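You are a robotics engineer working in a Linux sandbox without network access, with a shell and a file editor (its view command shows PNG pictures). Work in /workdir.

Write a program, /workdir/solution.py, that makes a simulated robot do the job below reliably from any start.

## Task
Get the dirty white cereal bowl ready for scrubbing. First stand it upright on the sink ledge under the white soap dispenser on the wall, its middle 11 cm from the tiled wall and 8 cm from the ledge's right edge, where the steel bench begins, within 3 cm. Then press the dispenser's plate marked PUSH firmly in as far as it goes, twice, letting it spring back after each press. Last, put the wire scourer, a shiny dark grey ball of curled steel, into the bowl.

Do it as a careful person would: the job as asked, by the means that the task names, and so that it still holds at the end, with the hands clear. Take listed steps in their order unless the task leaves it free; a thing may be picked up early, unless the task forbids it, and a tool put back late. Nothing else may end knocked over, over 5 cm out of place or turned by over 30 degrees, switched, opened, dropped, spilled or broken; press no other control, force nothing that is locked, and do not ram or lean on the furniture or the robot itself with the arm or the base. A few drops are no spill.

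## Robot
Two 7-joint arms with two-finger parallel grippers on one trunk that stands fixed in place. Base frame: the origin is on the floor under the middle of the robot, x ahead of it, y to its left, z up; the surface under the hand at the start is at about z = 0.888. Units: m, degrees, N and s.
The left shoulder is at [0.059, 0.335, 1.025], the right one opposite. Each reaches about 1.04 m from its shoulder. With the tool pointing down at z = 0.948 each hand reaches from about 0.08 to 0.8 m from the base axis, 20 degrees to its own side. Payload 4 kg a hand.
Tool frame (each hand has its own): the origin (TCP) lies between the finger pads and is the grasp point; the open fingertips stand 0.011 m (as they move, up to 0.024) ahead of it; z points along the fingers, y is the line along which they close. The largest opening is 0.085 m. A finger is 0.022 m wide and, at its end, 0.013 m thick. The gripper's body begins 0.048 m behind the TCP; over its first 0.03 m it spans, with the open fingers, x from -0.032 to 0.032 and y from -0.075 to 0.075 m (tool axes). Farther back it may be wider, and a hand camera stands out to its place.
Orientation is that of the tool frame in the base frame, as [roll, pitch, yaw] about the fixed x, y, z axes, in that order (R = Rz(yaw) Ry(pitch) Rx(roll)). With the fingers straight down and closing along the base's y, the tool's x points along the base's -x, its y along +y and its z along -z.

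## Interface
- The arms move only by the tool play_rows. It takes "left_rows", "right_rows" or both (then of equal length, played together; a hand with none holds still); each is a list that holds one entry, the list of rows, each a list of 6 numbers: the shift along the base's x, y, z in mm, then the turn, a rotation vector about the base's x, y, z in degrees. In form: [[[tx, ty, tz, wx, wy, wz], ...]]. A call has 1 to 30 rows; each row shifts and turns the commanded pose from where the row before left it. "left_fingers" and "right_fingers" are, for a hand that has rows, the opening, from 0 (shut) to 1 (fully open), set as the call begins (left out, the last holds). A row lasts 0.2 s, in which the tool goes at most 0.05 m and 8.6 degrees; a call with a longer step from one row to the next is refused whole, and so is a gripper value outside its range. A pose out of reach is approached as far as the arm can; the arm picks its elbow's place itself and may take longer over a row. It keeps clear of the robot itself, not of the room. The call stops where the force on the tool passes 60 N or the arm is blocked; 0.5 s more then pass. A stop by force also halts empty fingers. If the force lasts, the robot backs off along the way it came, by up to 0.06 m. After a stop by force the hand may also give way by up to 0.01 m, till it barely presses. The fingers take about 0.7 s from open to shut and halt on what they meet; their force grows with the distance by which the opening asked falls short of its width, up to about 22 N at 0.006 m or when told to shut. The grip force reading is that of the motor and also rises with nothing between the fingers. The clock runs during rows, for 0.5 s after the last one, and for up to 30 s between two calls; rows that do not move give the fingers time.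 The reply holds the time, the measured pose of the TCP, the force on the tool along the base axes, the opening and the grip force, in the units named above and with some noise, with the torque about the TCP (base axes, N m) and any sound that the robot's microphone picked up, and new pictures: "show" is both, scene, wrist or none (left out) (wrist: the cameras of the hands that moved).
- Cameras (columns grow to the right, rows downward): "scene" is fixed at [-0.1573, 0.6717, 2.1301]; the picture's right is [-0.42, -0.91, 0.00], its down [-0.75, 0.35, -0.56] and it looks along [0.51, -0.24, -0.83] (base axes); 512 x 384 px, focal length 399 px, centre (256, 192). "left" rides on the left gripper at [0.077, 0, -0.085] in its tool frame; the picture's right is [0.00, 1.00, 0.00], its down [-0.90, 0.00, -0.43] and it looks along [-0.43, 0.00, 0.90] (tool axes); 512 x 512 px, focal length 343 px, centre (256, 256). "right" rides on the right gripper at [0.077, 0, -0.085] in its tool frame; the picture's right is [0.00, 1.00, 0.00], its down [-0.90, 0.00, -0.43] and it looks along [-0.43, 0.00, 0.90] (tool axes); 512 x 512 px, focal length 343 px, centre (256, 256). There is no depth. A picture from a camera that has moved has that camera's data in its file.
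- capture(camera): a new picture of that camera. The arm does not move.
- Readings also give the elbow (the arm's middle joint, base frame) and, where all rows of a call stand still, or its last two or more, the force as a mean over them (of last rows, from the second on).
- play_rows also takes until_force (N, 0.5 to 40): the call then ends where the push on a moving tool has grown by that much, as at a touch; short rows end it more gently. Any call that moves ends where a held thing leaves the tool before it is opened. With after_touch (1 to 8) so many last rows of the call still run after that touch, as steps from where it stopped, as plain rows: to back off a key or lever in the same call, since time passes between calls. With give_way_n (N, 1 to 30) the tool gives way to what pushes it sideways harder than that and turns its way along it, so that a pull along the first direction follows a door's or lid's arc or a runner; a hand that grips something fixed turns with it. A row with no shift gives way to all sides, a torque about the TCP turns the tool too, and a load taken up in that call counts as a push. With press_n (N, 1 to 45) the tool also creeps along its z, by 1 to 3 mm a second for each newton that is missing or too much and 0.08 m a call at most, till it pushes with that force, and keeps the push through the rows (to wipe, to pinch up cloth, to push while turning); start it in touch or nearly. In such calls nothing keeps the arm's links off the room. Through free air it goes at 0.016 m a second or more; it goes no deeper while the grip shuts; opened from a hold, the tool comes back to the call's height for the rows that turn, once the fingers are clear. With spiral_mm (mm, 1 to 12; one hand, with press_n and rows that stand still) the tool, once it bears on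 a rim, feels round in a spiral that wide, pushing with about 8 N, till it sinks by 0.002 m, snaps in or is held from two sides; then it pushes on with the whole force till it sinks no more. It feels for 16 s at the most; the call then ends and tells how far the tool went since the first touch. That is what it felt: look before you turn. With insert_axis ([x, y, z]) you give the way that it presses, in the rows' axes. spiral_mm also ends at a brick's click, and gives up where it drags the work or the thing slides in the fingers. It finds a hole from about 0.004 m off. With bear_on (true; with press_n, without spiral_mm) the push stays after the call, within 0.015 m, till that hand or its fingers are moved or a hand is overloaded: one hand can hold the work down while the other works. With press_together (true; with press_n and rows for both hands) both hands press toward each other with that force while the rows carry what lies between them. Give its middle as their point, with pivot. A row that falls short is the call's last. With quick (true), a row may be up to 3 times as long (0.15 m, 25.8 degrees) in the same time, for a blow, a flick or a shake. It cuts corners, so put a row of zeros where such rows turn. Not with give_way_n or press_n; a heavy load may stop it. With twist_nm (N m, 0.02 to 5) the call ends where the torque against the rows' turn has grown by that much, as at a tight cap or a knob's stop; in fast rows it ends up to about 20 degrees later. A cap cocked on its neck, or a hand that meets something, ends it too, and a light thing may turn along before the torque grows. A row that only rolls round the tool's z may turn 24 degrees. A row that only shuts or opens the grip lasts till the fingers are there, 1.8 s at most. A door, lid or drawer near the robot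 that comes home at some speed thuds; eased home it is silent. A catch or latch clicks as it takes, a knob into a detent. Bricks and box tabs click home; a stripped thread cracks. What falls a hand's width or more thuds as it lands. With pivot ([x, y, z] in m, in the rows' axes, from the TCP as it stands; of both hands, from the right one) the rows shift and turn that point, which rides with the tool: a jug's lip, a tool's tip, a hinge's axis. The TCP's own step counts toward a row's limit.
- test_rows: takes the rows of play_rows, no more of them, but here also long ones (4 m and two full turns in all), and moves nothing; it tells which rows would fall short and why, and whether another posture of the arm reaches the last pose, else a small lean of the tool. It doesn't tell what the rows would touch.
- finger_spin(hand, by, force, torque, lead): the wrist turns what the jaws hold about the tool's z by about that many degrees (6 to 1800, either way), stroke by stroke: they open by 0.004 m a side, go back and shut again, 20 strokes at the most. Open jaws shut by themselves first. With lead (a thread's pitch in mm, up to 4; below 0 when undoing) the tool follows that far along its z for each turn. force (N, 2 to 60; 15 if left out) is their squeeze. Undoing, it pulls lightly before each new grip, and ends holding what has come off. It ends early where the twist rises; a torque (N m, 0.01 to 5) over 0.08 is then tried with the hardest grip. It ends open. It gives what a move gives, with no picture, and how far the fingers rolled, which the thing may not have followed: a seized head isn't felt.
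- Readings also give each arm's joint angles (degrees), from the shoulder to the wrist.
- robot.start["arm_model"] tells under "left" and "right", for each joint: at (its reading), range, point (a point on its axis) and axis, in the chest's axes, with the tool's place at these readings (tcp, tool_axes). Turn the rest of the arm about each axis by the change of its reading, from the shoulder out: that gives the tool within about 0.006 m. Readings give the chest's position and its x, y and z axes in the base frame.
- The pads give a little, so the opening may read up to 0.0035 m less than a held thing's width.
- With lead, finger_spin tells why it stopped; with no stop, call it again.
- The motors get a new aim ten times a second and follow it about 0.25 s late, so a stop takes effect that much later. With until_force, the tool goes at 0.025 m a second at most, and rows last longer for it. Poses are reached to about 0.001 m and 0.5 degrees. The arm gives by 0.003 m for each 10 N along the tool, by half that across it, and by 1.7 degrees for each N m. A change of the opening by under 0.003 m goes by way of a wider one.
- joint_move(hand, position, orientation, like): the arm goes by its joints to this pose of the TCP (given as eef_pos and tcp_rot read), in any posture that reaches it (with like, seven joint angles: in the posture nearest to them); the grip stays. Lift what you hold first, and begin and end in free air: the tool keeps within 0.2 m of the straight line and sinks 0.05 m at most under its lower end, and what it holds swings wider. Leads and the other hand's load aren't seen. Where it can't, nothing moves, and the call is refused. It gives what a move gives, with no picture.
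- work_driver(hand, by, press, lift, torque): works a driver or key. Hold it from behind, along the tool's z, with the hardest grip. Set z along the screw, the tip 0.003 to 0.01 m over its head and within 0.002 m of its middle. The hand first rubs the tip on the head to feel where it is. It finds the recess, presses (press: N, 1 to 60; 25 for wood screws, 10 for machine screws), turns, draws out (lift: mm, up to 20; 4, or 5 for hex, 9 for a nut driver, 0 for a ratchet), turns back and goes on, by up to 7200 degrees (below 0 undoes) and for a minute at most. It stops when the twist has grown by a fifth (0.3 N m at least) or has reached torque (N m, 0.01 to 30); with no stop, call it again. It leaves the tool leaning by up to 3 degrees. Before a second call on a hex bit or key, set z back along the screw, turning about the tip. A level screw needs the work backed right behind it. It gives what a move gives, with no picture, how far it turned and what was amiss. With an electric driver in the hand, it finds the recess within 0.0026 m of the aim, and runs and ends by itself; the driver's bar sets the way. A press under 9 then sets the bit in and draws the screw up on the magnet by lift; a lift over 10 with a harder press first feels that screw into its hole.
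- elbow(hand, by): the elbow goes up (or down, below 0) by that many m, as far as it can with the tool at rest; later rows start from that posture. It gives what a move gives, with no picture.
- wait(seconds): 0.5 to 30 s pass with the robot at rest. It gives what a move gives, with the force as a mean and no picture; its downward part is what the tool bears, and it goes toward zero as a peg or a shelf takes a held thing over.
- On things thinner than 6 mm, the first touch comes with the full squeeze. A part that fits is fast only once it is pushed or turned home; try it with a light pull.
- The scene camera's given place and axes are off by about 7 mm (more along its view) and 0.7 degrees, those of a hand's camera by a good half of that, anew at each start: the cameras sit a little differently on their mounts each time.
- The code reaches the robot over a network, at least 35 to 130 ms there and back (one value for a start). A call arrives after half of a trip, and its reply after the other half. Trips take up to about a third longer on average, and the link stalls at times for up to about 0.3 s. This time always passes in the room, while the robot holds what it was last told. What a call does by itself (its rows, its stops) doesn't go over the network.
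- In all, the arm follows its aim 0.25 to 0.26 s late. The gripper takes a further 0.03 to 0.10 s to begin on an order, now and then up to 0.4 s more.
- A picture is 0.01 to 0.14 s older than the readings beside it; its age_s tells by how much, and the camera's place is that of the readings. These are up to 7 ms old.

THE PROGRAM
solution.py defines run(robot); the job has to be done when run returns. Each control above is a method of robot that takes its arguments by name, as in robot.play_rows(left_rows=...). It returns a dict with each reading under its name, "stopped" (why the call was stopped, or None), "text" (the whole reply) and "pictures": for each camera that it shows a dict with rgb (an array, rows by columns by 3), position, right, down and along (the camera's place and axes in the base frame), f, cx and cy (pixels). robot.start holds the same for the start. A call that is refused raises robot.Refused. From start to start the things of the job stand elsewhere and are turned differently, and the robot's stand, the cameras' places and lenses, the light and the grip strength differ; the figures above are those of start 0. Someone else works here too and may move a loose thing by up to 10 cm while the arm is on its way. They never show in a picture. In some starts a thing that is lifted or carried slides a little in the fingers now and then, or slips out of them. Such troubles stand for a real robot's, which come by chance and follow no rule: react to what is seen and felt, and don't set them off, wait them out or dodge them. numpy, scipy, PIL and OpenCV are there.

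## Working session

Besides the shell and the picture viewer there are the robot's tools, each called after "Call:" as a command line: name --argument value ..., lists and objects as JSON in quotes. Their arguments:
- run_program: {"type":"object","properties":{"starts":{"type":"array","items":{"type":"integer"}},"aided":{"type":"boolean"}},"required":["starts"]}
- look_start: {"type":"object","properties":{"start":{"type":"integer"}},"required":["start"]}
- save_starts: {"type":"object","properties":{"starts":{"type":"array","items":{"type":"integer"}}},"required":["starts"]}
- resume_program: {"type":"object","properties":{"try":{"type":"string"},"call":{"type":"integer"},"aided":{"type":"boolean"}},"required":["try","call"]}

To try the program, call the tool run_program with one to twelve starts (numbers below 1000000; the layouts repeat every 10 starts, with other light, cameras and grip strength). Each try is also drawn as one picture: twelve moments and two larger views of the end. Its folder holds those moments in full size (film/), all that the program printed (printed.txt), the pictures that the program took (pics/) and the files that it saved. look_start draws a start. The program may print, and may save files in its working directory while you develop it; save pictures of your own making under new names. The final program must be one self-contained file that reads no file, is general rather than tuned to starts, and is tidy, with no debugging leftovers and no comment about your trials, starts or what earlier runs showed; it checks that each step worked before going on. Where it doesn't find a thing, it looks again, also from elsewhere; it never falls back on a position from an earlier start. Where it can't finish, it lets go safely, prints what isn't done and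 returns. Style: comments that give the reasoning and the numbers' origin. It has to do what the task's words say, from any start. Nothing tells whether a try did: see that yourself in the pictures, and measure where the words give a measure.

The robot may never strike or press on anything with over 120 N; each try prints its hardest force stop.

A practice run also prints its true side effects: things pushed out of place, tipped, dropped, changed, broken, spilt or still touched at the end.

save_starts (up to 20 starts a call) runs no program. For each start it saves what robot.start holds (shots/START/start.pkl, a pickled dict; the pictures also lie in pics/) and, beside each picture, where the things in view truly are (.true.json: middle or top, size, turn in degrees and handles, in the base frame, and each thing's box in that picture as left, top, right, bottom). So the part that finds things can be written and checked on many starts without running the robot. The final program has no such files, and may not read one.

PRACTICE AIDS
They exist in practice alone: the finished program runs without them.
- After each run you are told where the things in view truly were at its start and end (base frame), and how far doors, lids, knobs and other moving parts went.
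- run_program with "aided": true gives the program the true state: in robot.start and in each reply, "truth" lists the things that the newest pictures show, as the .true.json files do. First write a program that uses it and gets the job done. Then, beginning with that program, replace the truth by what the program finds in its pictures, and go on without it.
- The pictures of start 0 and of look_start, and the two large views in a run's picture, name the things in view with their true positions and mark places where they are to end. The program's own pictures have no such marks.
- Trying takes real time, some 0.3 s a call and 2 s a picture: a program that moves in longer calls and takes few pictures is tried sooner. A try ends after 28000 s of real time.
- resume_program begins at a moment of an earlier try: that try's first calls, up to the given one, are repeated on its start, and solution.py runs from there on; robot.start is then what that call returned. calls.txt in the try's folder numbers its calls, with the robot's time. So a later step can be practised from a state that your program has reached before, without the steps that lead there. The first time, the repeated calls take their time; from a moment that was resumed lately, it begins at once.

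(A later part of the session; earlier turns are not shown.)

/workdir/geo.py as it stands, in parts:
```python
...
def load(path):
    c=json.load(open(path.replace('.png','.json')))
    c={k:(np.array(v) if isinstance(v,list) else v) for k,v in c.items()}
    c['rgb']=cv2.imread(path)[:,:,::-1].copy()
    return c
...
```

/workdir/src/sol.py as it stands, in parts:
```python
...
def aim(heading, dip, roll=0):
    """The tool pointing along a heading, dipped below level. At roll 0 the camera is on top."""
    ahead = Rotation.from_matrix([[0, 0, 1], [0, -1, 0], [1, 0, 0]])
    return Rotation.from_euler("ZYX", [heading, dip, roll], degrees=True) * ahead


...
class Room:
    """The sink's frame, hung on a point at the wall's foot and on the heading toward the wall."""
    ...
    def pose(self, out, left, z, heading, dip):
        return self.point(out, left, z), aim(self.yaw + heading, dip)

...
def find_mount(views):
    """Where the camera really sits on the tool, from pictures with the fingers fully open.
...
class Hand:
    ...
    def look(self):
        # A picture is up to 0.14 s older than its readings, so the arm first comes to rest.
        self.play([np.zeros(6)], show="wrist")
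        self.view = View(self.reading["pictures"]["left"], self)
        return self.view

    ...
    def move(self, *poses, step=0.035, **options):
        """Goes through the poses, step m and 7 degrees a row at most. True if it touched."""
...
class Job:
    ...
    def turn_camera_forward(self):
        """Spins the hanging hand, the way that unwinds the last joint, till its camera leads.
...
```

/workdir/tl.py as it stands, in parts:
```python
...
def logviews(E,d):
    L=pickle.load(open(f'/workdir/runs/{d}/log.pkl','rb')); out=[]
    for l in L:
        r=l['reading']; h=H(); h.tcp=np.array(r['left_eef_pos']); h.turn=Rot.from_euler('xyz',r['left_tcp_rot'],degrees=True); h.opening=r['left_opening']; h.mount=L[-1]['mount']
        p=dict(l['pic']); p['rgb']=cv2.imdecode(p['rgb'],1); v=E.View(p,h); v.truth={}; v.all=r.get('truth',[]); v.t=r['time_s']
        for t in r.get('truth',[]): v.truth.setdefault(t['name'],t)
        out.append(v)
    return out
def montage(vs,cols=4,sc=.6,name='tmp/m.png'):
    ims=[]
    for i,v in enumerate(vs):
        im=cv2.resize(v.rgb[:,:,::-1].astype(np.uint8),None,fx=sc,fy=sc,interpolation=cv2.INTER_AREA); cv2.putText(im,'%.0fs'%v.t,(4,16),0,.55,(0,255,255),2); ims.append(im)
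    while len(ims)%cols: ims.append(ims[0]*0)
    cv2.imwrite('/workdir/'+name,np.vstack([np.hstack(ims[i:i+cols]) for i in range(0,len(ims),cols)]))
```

```bash
cd /workdir && ls runs | tail -30; ls runs/011_start26 runs/011_start26/film | head -50; cat runs/011_start26/moves.txt | tail -45 | cut -c1-230
```

```text
006_start13
006_start2
006_start3
006_start5
007_start0
007_start10
007_start13
007_start2
007_start3
007_start5
008_start0
008_start10
008_start3
009_start0
009_start10
009_start13
009_start2
009_start3
009_start5
010_start0
010_start2
011_start21
011_start23
011_start24
011_start25
011_start26
011_start27
011_start28
011_start29
012_start21
runs/011_start26:
calls.txt
film
film.png
log.pkl
moves.txt
notes.txt
pics
printed.txt
solution.py

runs/011_start26/film:
00_0s.png
01_12s.png
02_31s.png
03_44s.png
04_58s.png
05_71s.png
06_84s.png
07_97s.png
08_112s.png
09_126s.png
10_141s.png
11_155s.png
76.0 n10 {} p[0.7753, 0.311, 1.1727] F[-2.5, 1.0, 0.1] op0.0001 q[12, 27, 12, 110, -2, -46, -4] el[0.2502, 0.294, 1.3994] 
77.5 n5 {} p[0.7514, 0.3093, 1.1726] F[-0.8, -0.7, -0.4] op0.0001 q[12, 24, 12, 114, -2, -48, -4] el[0.2328, 0.301, 1.4067] 
79.1 n5 {} p[0.7517, 0.3094, 1.1724] F[0.7, -0.3, -0.3] op0.0001 q[12, 24, 12, 114, -2, -48, -4] el[0.2328, 0.301, 1.4067] 
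82.5 n22 {'until_force': 3} p[0.7748, 0.3093, 1.1726] F[-1.9, -0.2, -0.5] op0.0001 q[12, 27, 12, 110, -2, -46, -4] el[0.2496, 0.2973, 1.4014] stopped in row 14 (left hand): the force on the tool changed by as muc
84.5 n7 {} p[0.7847, 0.3095, 1.1727] F[-14.7, 0.0, 0.3] op0.0001 q[12, 28, 12, 108, -2, -45, -5] el[0.2538, 0.2965, 1.397] 
85.6 n3 {} p[0.7848, 0.3095, 1.1727] F[-22.5, 0.4, 0.3] op0.0001 q[12, 28, 12, 108, -2, -45, -4] el[0.2538, 0.2965, 1.397] 
86.8 n3 {} p[0.7848, 0.3095, 1.1727] F[-27.6, 0.1, 1.0] op0.0001 q[12, 28, 12, 108, -2, -45, -4] el[0.2545, 0.2977, 1.3966] 
89.3 n10 {} p[0.7747, 0.3101, 1.1718] F[-2.8, -1.4, -0.1] op0.0001 q[12, 27, 12, 110, -2, -46, -4] el[0.2476, 0.2976, 1.3988] 
90.9 n5 {} p[0.7517, 0.3092, 1.1738] F[-0.1, -0.8, -0.5] op0.0001 q[13, 24, 12, 114, -3, -48, -3] el[0.2315, 0.2958, 1.4093] 
92.4 n5 {} p[0.7518, 0.3093, 1.1738] F[0.1, -0.5, 1.4] op0.0001 q[13, 24, 12, 114, -3, -48, -3] el[0.2312, 0.2971, 1.407] 
93.6 n3 {} p[0.6763, 0.3089, 1.1718] F[-0.1, 1.0, 0.8] op0.0001 q[14, 17, 12, 127, -3, -54, -1] el[0.1827, 0.3066, 1.4258] 
96.8 n6 {} p[0.5191, 0.3956, 1.1215] F[-0.9, -0.1, 0.3] op0.0001 q[23, -10, 19, 127, -115, -20, 107] el[-0.005, 0.3606, 1.4418] 
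100.5 n10 {'left_fingers': 1} p[0.4972, 0.7251, 1.0589] F[0.4, -1.3, 0.2] op0.0849 q[-11, 16, 38, 125, 24, -23, -28] el[0.1776, 0.3607, 1.4284] 
101.3 n1 {'show': 'wrist'} p[0.497, 0.7248, 1.0588] F[0.1, 0.5, 0.1] op0.0849 q[-11, 16, 38, 125, 24, -23, -28] el[0.1776, 0.3607, 1.4284] 
105.0 n8 {'left_fingers': 0.9411764705882353} p[0.6699, 0.9101, 0.9756] F[-0.4, 0.7, 0.9] op0.08 q[-43, 49, 8, 78, 53, -16, -62] el[0.2887, 0.5512, 1.3048] 
105.8 n1 {'show': 'wrist'} p[0.6697, 0.9096, 0.9751] F[0.1, -0.2, 0.4] op0.08 q[-43, 49, 8, 78, 52, -16, -62] el[0.2901, 0.548, 1.2998] 
109.0 n3 {'left_fingers': 0.9411764705882353} p[0.7219, 0.9496, 0.944] F[-1.0, 0.6, 1.6] op0.08 q[-49, 59, -6, 60, 72, -6, -73] el[0.292, 0.6061, 1.2384] 
109.7 n1 {'show': 'wrist'} p[0.7227, 0.9483, 0.9424] F[0.0, 0.1, 0.3] op0.08 q[-49, 60, -6, 61, 72, -6, -73] el[0.2939, 0.607, 1.24] 
112.5 n1 {} p[0.7303, 0.9536, 0.9375] F[-0.5, -0.2, -0.2] op0.08 q[-50, 61, -9, 58, 75, -4, -74] el[0.2957, 0.6125, 1.2281] 
115.6 n13 {'until_force': 6} p[0.7643, 0.979, 0.9159] F[-0.8, 0.5, 0.1] op0.08 q[-57, 75, -42, 42, 75, 13, -45] el[0.2766, 0.6708, 1.1419] 
116.6 n2 {'left_fingers': 0.8941176470588235} p[0.7654, 0.9754, 0.9148] F[-0.3, 0.5, 0.4] op0.0757 q[-56, 74, -41, 43, 76, 12, -48] el[0.2741, 0.6693, 1.143] 
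117.5 n2 {'left_fingers': 0.8352941176470587} p[0.7663, 0.973, 0.9161] F[0.4, -0.9, 0.1] op0.0711 q[-56, 74, -40, 43, 76, 12, -49] el[0.2795, 0.6695, 1.1505] 
118.5 n2 {'left_fingers': 0.788235294117647} p[0.7653, 0.9715, 0.9172] F[-0.3, 0.4, -0.5] op0.0657 q[-56, 73, -39, 44, 76, 12, -50] el[0.279, 0.6666, 1.1541] 
119.5 n2 {'left_fingers': 0.7411764705882352} p[0.7636, 0.9703, 0.9182] F[-0.6, -0.3, 0.1] op0.0623 q[-56, 72, -38, 45, 77, 11, -52] el[0.2783, 0.6661, 1.1532] 
120.4 n2 {'left_fingers': 0.6941176470588234} p[0.7616, 0.9697, 0.9227] F[0.0, -0.2, -0.5] op0.0588 q[-56, 72, -38, 46, 77, 11, -52] el[0.2762, 0.6653, 1.1574] 
121.9 n2 {'left_fingers': 0.6235294117647058} p[0.7603, 0.9681, 0.925] F[1.1, 0.3, -0.6] op0.0517 q[-56, 71, -37, 46, 77, 11, -53] el[0.2761, 0.664, 1.1651] 
122.8 n2 {'left_fingers': 0.5294117647058822} p[0.7577, 0.9658, 0.9284] F[-0.4, -0.4, -0.6] op0.0439 q[-56, 70, -36, 48, 77, 10, -54] el[0.2723, 0.6617, 1.1733] 
123.8 n2 {'left_fingers': 0.4235294117647058} p[0.7542, 0.9647, 0.9299] F[0.5, 0.1, -0.1] op0.0351 q[-56, 69, -34, 49, 78, 9, -57] el[0.2719, 0.6585, 1.176] 
125.5 n6 {} p[0.7345, 0.9479, 0.9495] F[0.3, -1.3, -0.4] op0.035 q[-54, 62, -20, 58, 80, 2, -71] el[0.2774, 0.6317, 1.2263] 
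127.3 n1 {'left_fingers': 0.24705882352941178} p[0.7336, 0.9491, 0.9496] F[-0.7, 0.4, 0.6] op0.0218 q[-54, 62, -20, 58, 80, 1, -71] el[0.2724, 0.6294, 1.2252] 
128.8 n1 {'left_fingers': 0.11764705882352941} p[0.7336, 0.9491, 0.9498] F[0.0, -0.7, 0.3] op0.0143 q[-54, 62, -20, 58, 80, 1, -71] el[0.2742, 0.6276, 1.2286] 
130.6 n3 {'left_fingers': 0.0} p[0.7336, 0.9491, 0.9496] F[0.1, 0.1, 1.0] op0.0117 q[-54, 62, -20, 58, 80, 1, -71] el[0.2742, 0.6276, 1.2286] 
132.7 n5 {} p[0.621, 0.8683, 1.0202] F[-0.4, -1.4, -0.3] op0.0117 q[-41, 38, 11, 91, 53, -20, -61] el[0.2556, 0.5071, 1.356] 
134.4 n6 {} p[0.4972, 0.7013, 1.0192] F[-0.1, 0.5, -0.5] op0.0109 q[-24, 19, 26, 130, 27, -34, -34] el[0.1847, 0.3897, 1.4218] 
138.1 n14 {} p[0.6408, 0.3258, 1.0711] F[0.4, -0.1, -0.1] op0.0109 q[-16, 14, -20, 100, 16, 27, -14] el[0.1563, 0.3636, 1.4332] 
138.9 n1 {'show': 'wrist'} p[0.6405, 0.3263, 1.0713] F[-1.0, 0.0, 0.2] op0.0109 q[-16, 14, -20, 100, 16, 27, -14] el[0.1563, 0.3636, 1.4332] 
141.1 n7 {} p[0.7583, 0.3208, 1.0036] F[-0.2, -0.3, -0.3] op0.0109 q[-7, 32, -14, 85, 22, 24, -19] el[0.2794, 0.3618, 1.3839] 
144.5 n14 {'until_force': 4} p[0.7879, 0.3208, 0.9452] F[-1.0, -0.3, 0.4] op0.0109 q[-5, 40, -10, 84, 23, 18, -20] el[0.3262, 0.3589, 1.3521] 
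146.2 n3 {'left_fingers': 0.8941176470588235} p[0.7879, 0.3211, 0.9449] F[0.3, -0.4, 1.1] op0.0765 q[-6, 40, -11, 83, 23, 19, -20] el[0.3277, 0.3616, 1.3455] 
147.6 n3 {} p[0.7224, 0.3206, 1.0199] F[-0.3, 0.1, 0.0] op0.0765 q[-10, 27, -17, 91, 22, 24, -19] el[0.248, 0.3682, 1.3969] 
149.1 n4 {'left_fingers': 1} p[0.6225, 0.3198, 1.1183] F[0.1, -0.9, 0.6] op0.085 q[-18, 8, -22, 102, 13, 26, -13] el[0.1103, 0.3549, 1.4455] 
149.8 n1 {'show': 'wrist'} p[0.623, 0.3198, 1.1181] F[0.5, 1.0, -0.2] op0.085 q[-18, 8, -22, 102, 13, 26, -13] el[0.1103, 0.3549, 1.4455] 
152.6 n1 {'left_fingers': 1} p[0.6234, 0.3182, 1.1152] F[1.0, 0.8, 0.3] op0.085 q[-18, 8, -22, 103, 14, 25, -14] el[0.1093, 0.3515, 1.4421] 
153.3 n1 {'show': 'wrist'} p[0.6227, 0.3185, 1.1152] F[-0.3, 0.2, 0.5] op0.085 q[-18, 8, -22, 103, 14, 25, -14] el[0.1099, 0.3522, 1.4429] 
154.7 n3 {} p[0.5415, 0.3351, 1.1599] F[-0.9, -0.3, -0.3] op0.085 q[-23, -8, -18, 113, -11, 26, 10] el[0.0016, 0.3118, 1.4424] 
```

View /workdir/start0/pics/000_scene.png

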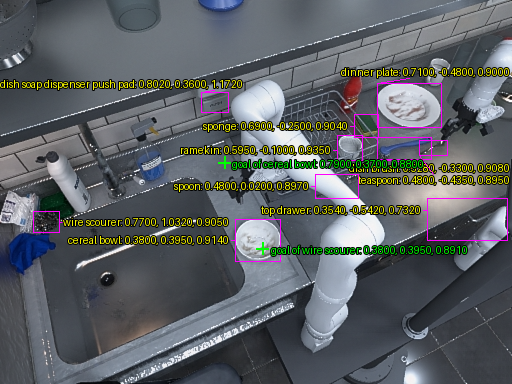

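```bash
cd /workdir && cat > tmp/a.py <<'E'
import sys; sys.path.insert(0,'/workdir')
from tl import *; import sol
vs=logviews(sol,'011_start26'); print([round(v.t) for v in vs])
sel=[v for v in vs if 100<v.t<111]
montage(sel[1:],2,1.4)
E
python tmp/a.py; cat exp.py mkvar.py
```

```text
[0, 10, 13, 27, 30, 32, 36, 39, 41, 62, 101, 106, 110, 139, 150, 153]
def T(r,name):
    for t in r['truth']:
        if t['name']==name: return t
def run(robot):
    a=Arm(robot)
    P=dict(d=.008,up=.007,roll=-10,head=36,dip=27,op=.9,ctl=0,side=0,sq=.35,hold=2,rise=.5); v=K[round(float(robot.start['pictures']['scene']['position'][0]),4)]; P.update(v); print('VAR',{k:x for k,x in v.items() if k!='seq'})
    pad=np.array(T(robot.start,'dish soap dispenser push pad')['handles'][0]); off=pad-[0.796,0.36,1.17]
    q7=robot.start['left_joint angles'][6]
    sg=1 if q7<0 else -1
    a.play([[0,0,-100/24,0,0,-sg*7.5]]*24)
    a.go(np.array([0.47,0.5,1.12])+off,tool(20,40),left_fingers=P['op'])
    a.go(np.array([0.52,0.80,1.05])+off,tool(42,27))
    s=np.array([0.77,1.032,0.905])+off
    ref=[('wire scourer','S',[0.77,1.032,0.905]),('scouring pad','lo',[0.811,0.972,0.894]),('scouring pad','up',[0.831,0.993,0.919]),('microfibre cloth','cl',[0.69,1.102,0.902]),('wad of empty wrappers','wad',[0.82,1.071,0.912]),('empty descaler sachet','sach',[0.814,1.101,0.962]),('cream cleaner bottle','bot',[0.811,0.904,1.028])]
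    def rep(tag):
        o=[]
        for n,k,c in ref:
            d=[np.array(t['centre'])-c-off for t in a.last['truth'] if t['name']==n]
            if d:
                d=min(d,key=np.linalg.norm)*1000
                if np.linalg.norm(d)>.5: o.append(k+'(%.0f %.0f %.0f)'%tuple(d) if k in('S','wad','sach') else k+' %.0f'%np.linalg.norm(d))
            else: o.append(k+'?')
        t=T(a.last,'wire scourer')
        print(tag,' '.join(o),'| in',np.round(a.R.inv().apply(np.array(t['centre'])-a.p)*1000) if t else None,a.last['left_opening'],a.last['left_grip_force'])
    R=tool(P['head'],P['dip'],P['roll']); g=s+R.apply([P['up'],P['side'],-P['d']])
    a.go(g-R.apply([0,0,0.11]),R)
    a.go(g-R.apply([0,0,0.05]),R,show='wrist')
    W0=np.array([[0.875,1.056,0.911],[0.761,1.111,0.91],[0.752,1.094,0.909],[0.868,1.038,0.909]])
    trace=[]
    def tr(tag):
        def d(n,c):
            t=T(a.last,n); return '?' if t is None else '%.0f,%.0f'%tuple((np.array(t['centre'])-off-c)[:2]*1000)
        trace.append(f"{tag}:S{d('wire scourer',ref[0][2])} w{d('wad of empty wrappers',ref[4][2])} s{d('empty descaler sachet',ref[5][2])}")
    a.go(g,R,step=0.004,until_force=6,show='wrist'); rep('in')
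    h=np.radians(P['head']); b=np.array([-np.cos(h),-np.sin(h),0]); r=np.array([np.sin(h),-np.cos(h),0]); u=np.array([0,0,1.])
    for op,mb,mr,mu in P['seq']:
        row=list((b*mb+r*mr+u*mu)/2)+[0,0,0]
        a.play([row,row],left_fingers=op/85,show='wrist'); tr(op)
    print(' | '.join(trace))
    a.go(a.p+[0,0,0.02]+b*0.025,step=0.006)
    for op in(.25,.12): a.play([[0]*6],left_fingers=op)
    a.play([[0]*6]*3,left_fingers=0,show='wrist'); rep('shut')
import pickle,sys
V=eval(sys.argv[1]); K={}
for i,v in V.items():
    K[round(float(pickle.load(open(f'/workdir/shots/{i}/start.pkl','rb'))['pictures']['scene']['position'][0]),4)]=v
open('/workdir/solution.py','w').write(open('/workdir/lib1.py').read()+f'K={K}\n'+open('/workdir/exp.py').read())
```

View /workdir/tmp/m.png

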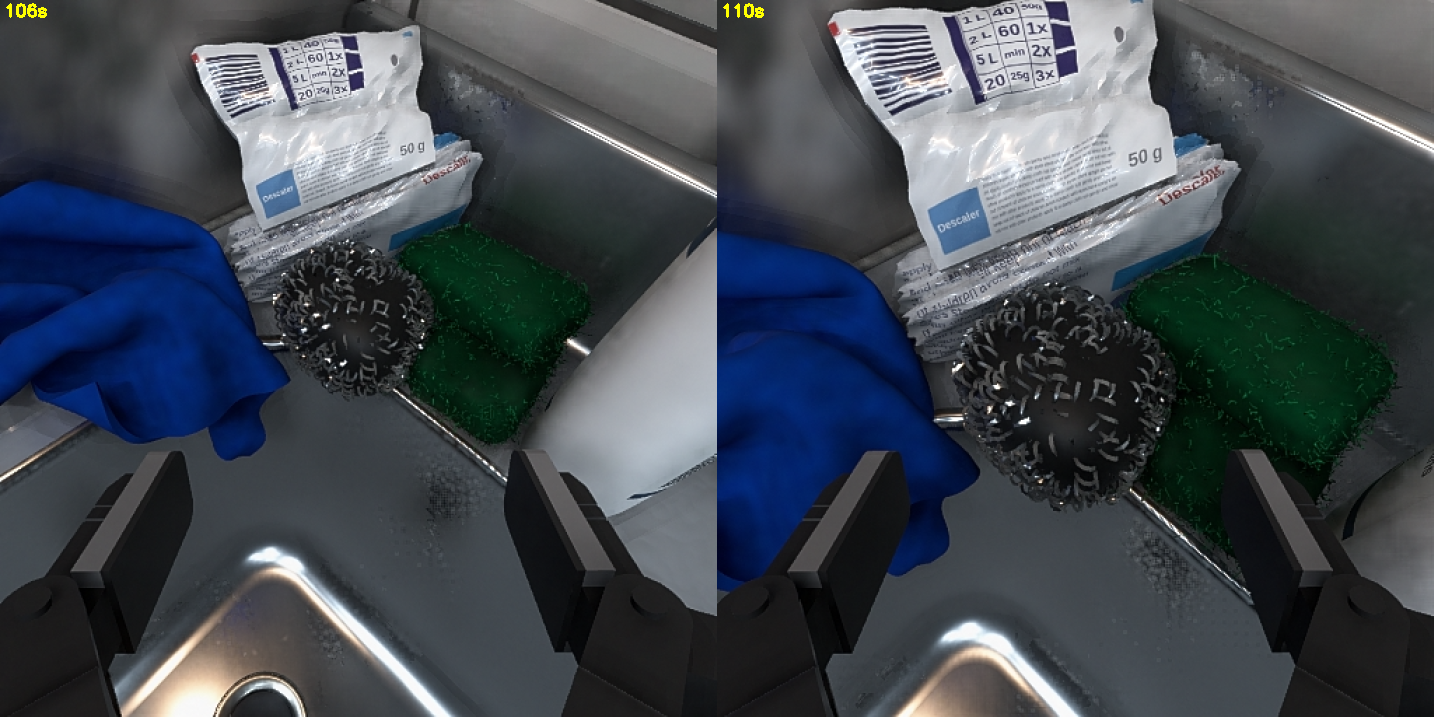

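```bash
cd /workdir && cat runs/012_start21/moves.txt | cut -c1-200 | head -20; tail -40 solution.py | head -5; diff src/sol.py runs/012_start21/solution.py | head -60; python - <<'E'
import pickle
st=pickle.load(open('/workdir/shots/0/start.pkl','rb'))
print(st['arm_model']['left'])
E
head -30 runs/011_start21/moves.txt | cut -c1-180
```

```text
6.6 n30 {'left_fingers': 1} p[0.357, 0.4104, 1.1811] F[0.2, 0.0, -0.5] op0.0853 q[7, -1, 22, 83, 0, 98, 15] el[0.0535, 0.335, 1.4435] 
9.6 n10 {} p[0.5198, 0.2613, 1.1998] F[0.3, -0.3, -0.4] op0.0853 q[-22, -17, -30, 125, 32, 5, -42] el[-0.0636, 0.2883, 1.4256] 
10.3 n1 {'show': 'wrist'} p[0.5197, 0.2615, 1.2] F[0.8, 0.7, -0.8] op0.0853 q[-22, -17, -30, 125, 32, 5, -42] el[-0.0636, 0.2883, 1.4256] 
12.2 n4 {} p[0.5201, 0.3987, 1.2003] F[0.1, -0.5, 0.7] op0.0853 q[28, -20, 34, 127, 14, 4, -2] el[-0.0626, 0.4031, 1.422] 
12.9 n1 {'show': 'wrist'} p[0.52, 0.3986, 1.1995] F[0.4, 0.2, -0.4] op0.0853 q[28, -20, 34, 127, 14, 3, -2] el[-0.0628, 0.4033, 1.4199] 
16.5 n3 {} p[0.5189, 0.3991, 1.1196] F[-0.6, -0.6, -0.8] op0.0853 q[-22, -9, -17, 125, 36, 11, -44] el[-0.0034, 0.3098, 1.4387] 
20.5 n10 {} p[0.5015, 0.7308, 1.0598] F[-0.2, -0.4, 0.0] op0.0853 q[-175, -29, -110, 121, 54, -37, -65] el[0.2668, 0.2993, 1.3916] 
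21.8 n14 {} p[0.5229, 0.7744, 1.0671] F[0.0, 1.4, -0.2] op0.0853 q[-175, -52, -86, 110, 67, -60, -98] el[0.393, 0.2921, 1.2753] 
22.6 n12 {} p[0.5242, 0.7746, 1.0668] F[-0.4, 0.8, 0.2] op0.0853 q[-175, -52, -86, 110, 67, -60, -98] el[0.393, 0.2921, 1.2753] 
23.4 n12 {} p[0.5241, 0.7746, 1.0667] F[-0.9, 0.3, 0.9] op0.0853 q[-175, -52, -86, 110, 67, -60, -98] el[0.393, 0.2921, 1.2753] 
24.1 n12 {} p[0.5242, 0.7746, 1.0668] F[0.3, 0.6, -0.8] op0.0853 q[-175, -52, -86, 110, 67, -60, -98] el[0.393, 0.2921, 1.2753] 
24.9 n13 {} p[0.525, 0.7736, 1.0669] F[0.6, 0.3, -0.2] op0.0853 q[-175, -52, -86, 110, 67, -60, -98] el[0.3957, 0.2907, 1.2729] 
27.8 n11 {} p[0.6439, 0.8492, 0.936] F[0.0, 0.8, 0.3] op0.0853 q[-176, -74, -112, 82, 55, 2, -126] el[0.4633, 0.2832, 1.1344] 
43.9 n5 {} p[0.65, 0.8621, 0.955] F[0.3, 0.0, 0.3] op0.0853 q[-175, -85, -89, 80, -95, 23, 12] el[0.4766, 0.2802, 1.0581] 
44.6 n5 {} p[0.6491, 0.8628, 0.954] F[0.3, 0.2, -0.2] op0.0853 q[-175, -84, -89, 80, -96, 23, 13] el[0.4764, 0.2831, 1.0574] 
46.9 n7 {} p[0.5017, 0.7286, 1.0595] F[0.0, -0.6, 0.0] op0.0853 q[-172, -66, -71, 122, -122, 79, 81] el[0.4417, 0.2644, 1.1898] 
        except Hitch as e: print(p,e)
    h.move(hub)

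# ======================= dev wrapper (never in the final program)
import pickle, time
770a771,821
> 
> def run(robot):
>     job=Job(robot); h=job.hand
>     job.turn_camera_forward()
>     for y in(.26,.4):
>         h.move((np.array([.52,y,1.2]),aim(0,23))); job.views.append(h.look())
>     h.mount=find_mount(job.views)
>     room=Room(np.array([.9,.24,0]),0)
>     h.move(room.pose(.38,.16,1.12,15,35)); hub=room.pose(.40,.49,1.06,42,27); h.move(hub)
>     for p,a in [((.615,.965,1.10),(45,45)),((.66,.96,1.02),(40,35)),((.58,.99,1.08),(20,45)),((.55,.98,.95),(8,15)),((.62,.92,.88),(40,12)),((.66,.86,.92),(78,15)),((.66,.90,1.0),(65,30)),((.69,.93,.96),(38,27))]:
>         try: h.move((np.array(p),aim(*a)),step=.02); h.look()
>         except Hitch as e: print(p,e)
>     h.move(hub)
> 
> # ======================= dev wrapper (never in the final program)
> import pickle, time
> LOG=[]; NOTES=[]; CUR={}
> def _T(name):
>     for t in CUR['hand'].reading.get('truth',[]):
>         if t['name']==name: return t
> def note(kind,score,val):
>     ref=None
>     if kind=='bowl' and _T('cereal bowl'): ref=np.array(_T('cereal bowl')['centre'])+[0,0,.034]
>     if kind=='scourer' and _T('wire scourer'): ref=np.array(_T('wire scourer')['centre'])
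>     if kind=='plate': ref=CUR.get('pad')
>     if kind=='seam' and 'pad' in CUR: ref=CUR['pad']*[1,1,0]+[.104,-.07,0]
>     s=f'{kind} {score:.2f} '
>     if val is None: s+='-'
>     elif ref is not None: s+='e'+str(np.round((val-ref)*1000).astype(int).tolist())
>     else: s+=str(np.round(val,4).tolist())
>     NOTES.append(f"{CUR['hand'].reading['time_s']:.0f}s "+s)
> _View=View.__init__
> def _vi(self,picture,hand):
>     _View(self,picture,hand); CUR['hand']=hand
>     LOG.append(dict(pic={k:(cv2.imencode('.png',np.asarray(v,np.uint8))[1] if k=='rgb' else v) for k,v in picture.items()},reading={k:v for k,v in hand.reading.items() if k not in('pictures','text','arm_model')},mount=hand.mount))
> View.__init__=_vi
> _play=Hand.play; CALLS=[]
> def _pl(self,rows,**o):
>     try: return _play(self,rows,**o)
>     finally:
>         r=self.reading; CALLS.append(f"{r['time_s']:.1f} n{len(rows)} {o} p{r['left_eef_pos']} F{r['left_wrist_force']} op{r['left_opening']} q{[round(x) for x in r['left_joint angles']]} el{r['left_elbow']} {(r['stopped'] or '')[:70]}")
> Hand.play=_pl
> _run=run
> def run(robot):
>     for t in robot.start.get('truth',[]):
>         if 'push pad' in t['name']: CUR['pad']=np.array(t['handles'][0])
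>     t=time.process_time()
>     try: _run(robot)
>     finally:
>         pickle.dump(LOG,open('log.pkl','wb')); open('notes.txt','w').write('\n'.join(NOTES)+'\n'); open('moves.txt','w').write('\n'.join(CALLS)+'\n')
>         print('cpu %.0f'%(time.process_time()-t),'sim',CUR['hand'].reading['time_s'])
{'at': [-14.46, 2.86, 3.0, 59.78, -0.17, 117.36, -162.62], 'range': [[-175.0, 175.0], [-126.0, 126.0], [-175.0, 175.0], [2.0, 145.0], [-175.0, 175.0], [-117.0, 117.0], [-175.0, 175.0]], 'point': [[0.06, 0.33, -0.1284], [0.0587, 0.3352, 0.0], [0.0672, 0.344, 0.2101], [0.0793, 0.3405, 0.4202], [0.2579, 0.3897, 0.516], [0.3477, 0.4177, 0.5647], [0.3478, 0.4175, 0.3973]], 'axis': [[0.0, 0.0, -1.0], [-0.2496, 0.9683, 0.0], [0.0483, 0.0125, 0.9988], [-0.3, 0.9539, 0.0026], [0.8476, 0.2653, 0.4597], [-0.2987, 0.9544, 0.0], [0.0001, 0.0, -1.0]], 'slides': [False, False, False, False, False, False, False], 'tcp': [0.3478, 0.4175, 0.2552], 'tool_axes': [[-1.0, 0.0, -0.0001], [0.0, 1.0, 0.0], [0.0001, 0.0, -1.0]]}
6.7 n30 {'left_fingers': 1} p[0.3568, 0.4105, 1.1814] F[0.2, 0.0, -0.5] op0.0853 q[7, -1, 22, 83, 0, 98, 15] el[0.0525, 0.335, 1.4435] 
9.8 n10 {} p[0.5195, 0.262, 1.2006] F[0.5, -0.3, 0.3] op0.0853 q[-22, -17, -30, 125, 33, 5, -43] el[-0.0636, 0.2883, 1.4246] 
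10.6 n1 {'show': 'wrist'} p[0.5197, 0.262, 1.2001] F[0.1, 0.4, 0.1] op0.0853 q[-22, -17, -30, 124, 33, 5, -43] el[-0.0604, 0.2881, 1.4249] 
12.2 n4 {} p[0.5201, 0.397, 1.2001] F[-0.2, -0.2, -0.1] op0.0853 q[30, -21, 35, 126, 20, 4, -8] el[-0.0644, 0.4118, 1.4216] 
13.0 n1 {'show': 'wrist'} p[0.5204, 0.3977, 1.2] F[0.6, 0.1, 0.2] op0.0853 q[30, -21, 35, 126, 20, 4, -8] el[-0.0627, 0.4092, 1.4249] 
27.4 n9 {'left_fingers': 1} p[0.3057, 0.3562, 1.1854] F[-1.3, 0.5, -0.1] op0.0853 q[16, -17, 14, 95, 5, 91, -2] el[-0.0581, 0.3698, 1.4281] 
28.1 n1 {'show': 'wrist'} p[0.3058, 0.3563, 1.1854] F[-0.2, -0.5, 0.1] op0.0853 q[16, -17, 15, 95, 5, 91, -2] el[-0.0581, 0.3698, 1.4281] 
30.3 n6 {'left_fingers': 0.55} p[0.2951, 0.4418, 1.0286] F[-0.5, 0.2, 0.6] op0.0472 q[5, -6, 50, 117, -16, 72, 19] el[0.024, 0.3442, 1.4443] 
31.1 n1 {'show': 'wrist'} p[0.2955, 0.4415, 1.0291] F[0.4, 0.1, 0.0] op0.0472 q[5, -6, 50, 117, -16, 72, 19] el[0.024, 0.3442, 1.4443] 
32.4 n2 {'left_fingers': 0.55} p[0.3031, 0.4269, 0.9835] F[0.2, 0.2, -0.6] op0.0472 q[5, -1, 50, 124, -20, 64, 24] el[0.055, 0.3379, 1.445] 
33.2 n1 {'show': 'wrist'} p[0.3037, 0.4264, 0.9835] F[0.2, -1.0, -0.7] op0.0472 q[6, -1, 50, 124, -20, 63, 24] el[0.0564, 0.3353, 1.442] 
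34.2 n1 {} p[0.3062, 0.4233, 0.9712] F[-0.5, 0.5, -1.0] op0.0472 q[5, 0, 50, 125, -22, 62, 27] el[0.0689, 0.3399, 1.4457] 
36.4 n8 {'until_force': 6} p[0.3129, 0.4119, 0.9328] F[0.1, -1.7, -0.3] op0.0472 q[4, 6, 50, 130, -30, 55, 35] el[0.1109, 0.3336, 1.443] 
38.0 n3 {'left_fingers': 0.0} p[0.3129, 0.412, 0.9329] F[0.2, 0.9, -0.5] op0.0128 q[4, 6, 50, 130, -30, 55, 36] el[0.1127, 0.3351, 1.4415] 
39.4 n4 {} p[0.3119, 0.4119, 0.9582] F[-0.2, -0.4, -2.4] op0.0128 q[6, 2, 49, 128, -24, 58, 27] el[0.0784, 0.3376, 1.4446] 
45.1 n25 {} p[0.7215, 0.3352, 0.958] F[-0.2, -0.4, -4.1] op0.0128 q[23, 44, 50, 73, -46, 61, -50] el[0.3353, 0.2242, 1.3242] 
47.9 n15 {'until_force': 4} p[0.7199, 0.333, 0.9323] F[-0.5, 0.0, -3.4] op0.0128 q[23, 45, 48, 76, -48, 57, -48] el[0.3415, 0.2238, 1.3199] stopped in row 11 (left hand): the force
49.5 n3 {'left_fingers': 0.49411764705882355} p[0.7204, 0.3334, 0.9321] F[-0.1, 0.1, -0.3] op0.0424 q[23, 46, 48, 76, -48, 57, -48] el[0.344, 0.2185, 1.3166] 
50.7 n3 {} p[0.6865, 0.3377, 1.0222] F[-0.7, -0.2, -0.1] op0.0424 q[25, 37, 52, 74, -41, 66, -52] el[0.2944, 0.2309, 1.3578] 
53.9 n13 {'left_fingers': 1} p[0.6202, 0.3215, 1.1145] F[0.3, 0.4, 0.4] op0.0851 q[41, 7, 45, 105, -12, 25, 9] el[0.1065, 0.2968, 1.442] 
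54.7 n1 {'show': 'wrist'} p[0.6203, 0.3214, 1.1147] F[0.3, 0.1, 0.4] op0.0851 q[41, 7, 45, 105, -12, 25, 9] el[0.1065, 0.2968, 1.442] 
57.4 n7 {'left_fingers': 0} p[0.6857, 0.3081, 1.1722] F[0.1, -0.7, 0.0] op0.0 q[7, 18, 3, 126, -6, -54, 3] el[0.1908, 0.3177, 1.4226] 
58.4 n2 {} p[0.7525, 0.3102, 1.1729] F[0.2, -0.2, -0.2] op0.0 q[6, 24, 4, 114, -5, -48, 2] el[0.2368, 0.3166, 1.4059] 
61.9 n22 {'until_force': 3} p[0.7751, 0.3089, 1.1726] F[-1.7, 0.0, 0.9] op0.0 q[6, 27, 4, 110, -4, -46, 1] el[0.2473, 0.3168, 1.401] stopped in row 15 (left hand): the force on the
63.9 n7 {} p[0.7848, 0.3092, 1.1726] F[-14.5, -0.3, -0.1] op0.0 q[6, 28, 4, 108, -4, -46, 1] el[0.2573, 0.3155, 1.3986] 
65.1 n3 {} p[0.7849, 0.3092, 1.1726] F[-20.9, 0.5, 0.3] op0.0 q[6, 28, 4, 108, -4, -46, 1] el[0.2573, 0.3155, 1.3986] 
66.3 n3 {} p[0.7849, 0.3092, 1.1726] F[-28.0, 0.8, 0.4] op0.0 q[6, 28, 4, 108, -4, -45, 1] el[0.2573, 0.3155, 1.3986] 
68.9 n10 {} p[0.7752, 0.3086, 1.1725] F[-3.0, -0.3, 0.8] op0.0 q[6, 27, 4, 110, -4, -46, 1] el[0.2493, 0.316, 1.3989] 
70.4 n5 {} p[0.7526, 0.3086, 1.1736] F[0.3, 0.4, -0.3] op0.0 q[7, 24, 4, 114, -6, -48, 2] el[0.2332, 0.3129, 1.4066] 
72.0 n5 {} p[0.7528, 0.3085, 1.1738] F[0.3, 0.3, 0.6] op0.0 q[7, 24, 4, 114, -6, -48, 2] el[0.2332, 0.3129, 1.4066] 
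```

```bash
cd /workdir
cat > tmp/var.py <<'E'

def run(robot):
    job=Job(robot); h=job.hand
    job.turn_camera_forward()
    for y in(.26,.4):
        h.move((np.array([.52,y,1.2]),aim(0,23))); job.views.append(h.look())
    h.mount=find_mount(job.views)
    room=job.room=Room(np.array([.9,.24,0]),0)
    h.move(room.pose(.38,.16,1.12,15,35)); hub=room.pose(.40,.49,1.06,42,27); h.move(hub)
    junction=room.pose(.33,.10,1.12,0,30)
    h.move(junction)
    print(h.reading['left_joint angles'])
    try:
        h.reading=robot.joint_move(hand='left',position=h.reading['left_eef_pos'],orientation=h.reading['left_tcp_rot'],like=[0,10,0,120,0,-10,0])
        print(h.reading['text'][:300]); print(h.reading['left_joint angles'])
    except robot.Refused as e: print('refused',e)
    h.move(hub)
    for p,a in [((.615,.965,1.10),(45,45)),((.66,.96,1.02),(40,35)),((.58,.99,1.08),(20,45)),((.55,.98,.95),(8,15)),((.62,.92,.88),(40,12)),((.66,.86,.92),(78,15)),((.66,.90,1.0),(65,30)),((.69,.93,.96),(38,27))]:
        try: h.move((np.array(p),aim(*a)),step=.02); h.look()
        except Hitch as e: print(p,e)
    h.move(hub)
E
cat src/sol.py tmp/var.py src/dev.py > solution.py
```

```text
(no output)
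```

Call:
run_program --starts '[21]' --aided true

```text
start 21: the program ran to its end; ended at 60 s after 27 calls; force stops 0; side effects: none; picture: runs/013_start21/film.png
truly, at the start (base frame, m): cereal bowl middle [0.348, 0.353, 0.914], turned -178.0 degrees; sink ledge top [0.54, 0.345, 0.88], turned -90.0 degrees; dish soap dispenser push pad middle [0.802, 0.31, 1.172], slid to -0.0 (shut 0.0, open 0.012); wire scourer middle [0.77, 0.982, 0.905]; dish brush middle [0.528, -0.38, 0.908], turned 86.0 degrees; teaspoon middle [0.48, -0.485, 0.895], turned -88.0 degrees; ramekin middle [0.595, -0.15, 0.935], turned -90.0 degrees; spoon middle [0.48, -0.03, 0.897], turned -86.0 degrees; sponge middle [0.69, -0.3, 0.904]
truly, at the end (base frame, m): cereal bowl middle [0.348, 0.353, 0.914], turned -178.0 degrees; dish soap dispenser push pad middle [0.802, 0.31, 1.172], slid to -0.0 (shut 0.0, open 0.012); wire scourer middle [0.77, 0.982, 0.905]; tap spout middle [0.729, 0.721, 1.199], turned to -0.9 degrees (shut -55.0, open 55.0); dish brush middle [0.528, -0.38, 0.908], turned 86.0 degrees; tap lever middle [0.75, 0.638, 0.979], turned to 0.0 degrees (shut 0.0, open 38.0); teaspoon middle [0.48, -0.485, 0.895], turned -88.0 degrees; tap heat knob middle [0.808, 0.664, 0.946], turned to -0.0 degrees (shut 0.0, open 60.0); cream cleaner bottle middle [0.811, 0.854, 1.028], turned -18.0 degrees; ramekin middle [0.595, -0.15, 0.935], turned -90.0 degrees; cream cleaner flip lid middle [0.799, 0.886, 1.166], turned to 150.0 degrees (shut 0.0, open 165.0); spray bottle middle [0.826, 0.578, 0.998], turned -80.0 degrees; spray head middle [0.83, 0.557, 1.023], turned -80.0 degrees; spoon middle [0.48, -0.03, 0.897], turned -86.0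 degrees; sponge middle [0.69, -0.3, 0.904]; spray trigger middle [0.834, 0.533, 1.112], turned to -0.0 degrees (shut 0.0, open 20.0)
truly, parts that move: dish soap dispenser push pad slides from 0 (shut) to 12 (open) mm: -0 at the start, -0 to -0 on the way, -0 at the end; spray trigger turns from 0 (shut) to 20 (open) degrees: -0 at the start, -0 to -0 on the way, -0 at the end; tap spout turns from -55 (shut) to 55 (open) degrees: 0 at the start, -0.9 to 0 on the way, -0.9 at the end; tap lever turns from 0 (shut) to 38 (open) degrees: 0 at the start, 0 to 0 on the way, 0 at the end; tap heat knob turns from 0 (shut) to 60 (open) degrees: -0 at the start, -0 to -0 on the way, -0 at the end; cream cleaner flip lid turns from 0 (shut) to 165 (open) degrees: 150 at the start, 150 to 150 on the way, 150 at the end
[-69.0, -4.5, -61.1, 124.4, 73.8, -9.0, -73.1]
time_s: 28.5
left_eef_pos: [0.5687, 0.3406, 1.121]
left_tcp_rot: [-179.7, -60.3, 0.0]
left_wrist_force: [-0.4, 0.0, -0.2]
left_wrist_torque: [-0.01, 0.03, 0.03]
left_opening: 0.0853
left_grip_force: 0.1
left_joint angles: [9.0, -3.7, 10.9, 126.5, 18.9, -3.4, -17.3]
left_elbow: [0.0361, 0.3393, 1.444
[9.0, -3.7, 10.9, 126.5, 18.9, -3.4, -17.3]
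cpu 3 sim 59.5
```

```bash
cd /workdir && cut -c1-170 runs/013_start21/moves.txt | sed -n 6,30p; cat > tmp/a.py <<'E'
import sys; sys.path.insert(0,'/workdir')
from tl import *; import sol
vs=logviews(sol,'013_start21'); print([round(v.t) for v in vs])
montage(vs[3:],4,.95)
E
python tmp/a.py
```

```text
16.6 n3 {} p[0.5186, 0.3991, 1.1198] F[-0.6, -0.8, -1.0] op0.0853 q[-24, -9, -19, 125, 35, 11, -43] el[-0.0034, 0.3068, 1.4387] 
20.5 n10 {} p[0.502, 0.7307, 1.0601] F[0.1, -0.6, 0.3] op0.0853 q[-174, -29, -109, 121, 54, -38, -66] el[0.2698, 0.2973, 1.3896] 
23.9 n12 {} p[0.5689, 0.3407, 1.1211] F[-0.1, 1.8, -0.5] op0.0853 q[-69, -4, -61, 124, 74, -9, -73] el[0.036, 0.2981, 1.4433] 
31.5 n12 {} p[0.5005, 0.7284, 1.0608] F[-1.1, -0.4, 0.0] op0.0853 q[-16, 15, 33, 123, 26, -21, -29] el[0.1689, 0.3679, 1.4309] 
35.0 n14 {} p[0.6146, 0.9664, 1.0989] F[-0.3, -0.1, 0.8] op0.0853 q[-63, 53, -44, 39, 41, 51, -11] el[0.2071, 0.6313, 1.2827] 
35.8 n1 {'show': 'wrist'} p[0.614, 0.9669, 1.099] F[-0.2, -0.1, 0.0] op0.0853 q[-63, 53, -44, 40, 41, 51, -11] el[0.2032, 0.6304, 1.2822] 
37.6 n5 {} p[0.6608, 0.9591, 1.0206] F[0.0, 0.3, 0.4] op0.0853 q[-64, 55, -39, 58, 50, 22, -22] el[0.2019, 0.643, 1.2672] 
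38.4 n1 {'show': 'wrist'} p[0.6609, 0.9591, 1.0203] F[0.0, -0.1, 0.0] op0.0853 q[-64, 55, -39, 58, 50, 22, -22] el[0.2019, 0.643, 1.2672] 
41.0 n6 {} p[0.5804, 0.9898, 1.08] F[-0.6, 0.1, -1.0] op0.0853 q[-71, 64, -66, 24, 36, 65, 31] el[0.1725, 0.6884, 1.213] 
42.5 n1 {'show': 'wrist'} p[0.5797, 0.9904, 1.0791] F[-0.4, 0.0, -0.3] op0.0853 q[-71, 64, -66, 24, 36, 65, 31] el[0.1718, 0.6885, 1.2129] 
44.8 n7 {} p[0.5521, 0.9801, 0.9516] F[0.0, -1.9, 0.1] op0.0853 q[-96, 92, -92, 58, 32, 34, 64] el[0.0098, 0.7499, 1.0194] 
45.5 n1 {'show': 'wrist'} p[0.5522, 0.98, 0.9514] F[0.1, -0.3, 0.3] op0.0853 q[-96, 92, -92, 58, 32, 34, 64] el[0.0098, 0.7499, 1.0194] 
48.4 n6 {} p[0.6186, 0.9209, 0.8792] F[-0.2, 1.8, 0.2] op0.0853 q[-79, 77, -52, 90, 6, -44, 48] el[0.1318, 0.7287, 1.1263] 
49.9 n1 {'show': 'wrist'} p[0.6197, 0.9203, 0.8792] F[0.4, 0.4, 0.4] op0.0853 q[-79, 77, -52, 90, 6, -44, 48] el[0.133, 0.7306, 1.1289] 
51.7 n6 {} p[0.6582, 0.8591, 0.9204] F[0.7, 1.0, 0.9] op0.0853 q[-48, 74, -53, 74, -42, -84, 62] el[0.3217, 0.6352, 1.1449] 
52.5 n1 {'show': 'wrist'} p[0.6598, 0.8579, 0.92] F[-0.2, 0.5, -0.2] op0.0853 q[-48, 74, -53, 74, -42, -84, 62] el[0.3261, 0.6314, 1.1431] 
54.1 n5 {} p[0.6605, 0.9023, 1.0011] F[-0.3, 0.1, 0.2] op0.0853 q[-60, 64, -64, 69, -62, -62, 92] el[0.2404, 0.6571, 1.215] 
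54.9 n1 {'show': 'wrist'} p[0.6606, 0.9023, 1.0014] F[0.3, -0.3, 0.4] op0.0853 q[-60, 64, -64, 69, -62, -62, 92] el[0.2404, 0.6571, 1.215] 
56.3 n4 {} p[0.6887, 0.929, 0.9602] F[0.9, -0.8, 0.4] op0.0853 q[-72, 70, -66, 70, -58, -29, 110] el[0.1699, 0.7105, 1.1737] 
57.1 n1 {'show': 'wrist'} p[0.6889, 0.9298, 0.9596] F[-0.2, -0.2, -0.5] op0.0853 q[-73, 70, -66, 70, -58, -28, 111] el[0.1709, 0.7121, 1.1715] 
59.5 n9 {} p[0.4988, 0.7296, 1.0593] F[-0.4, 0.7, -0.4] op0.0853 q[-96, 47, -87, 122, -55, -52, 81] el[0.0156, 0.6325, 1.3167] 
[0, 10, 13, 36, 38, 42, 46, 50, 52, 55, 57]
```

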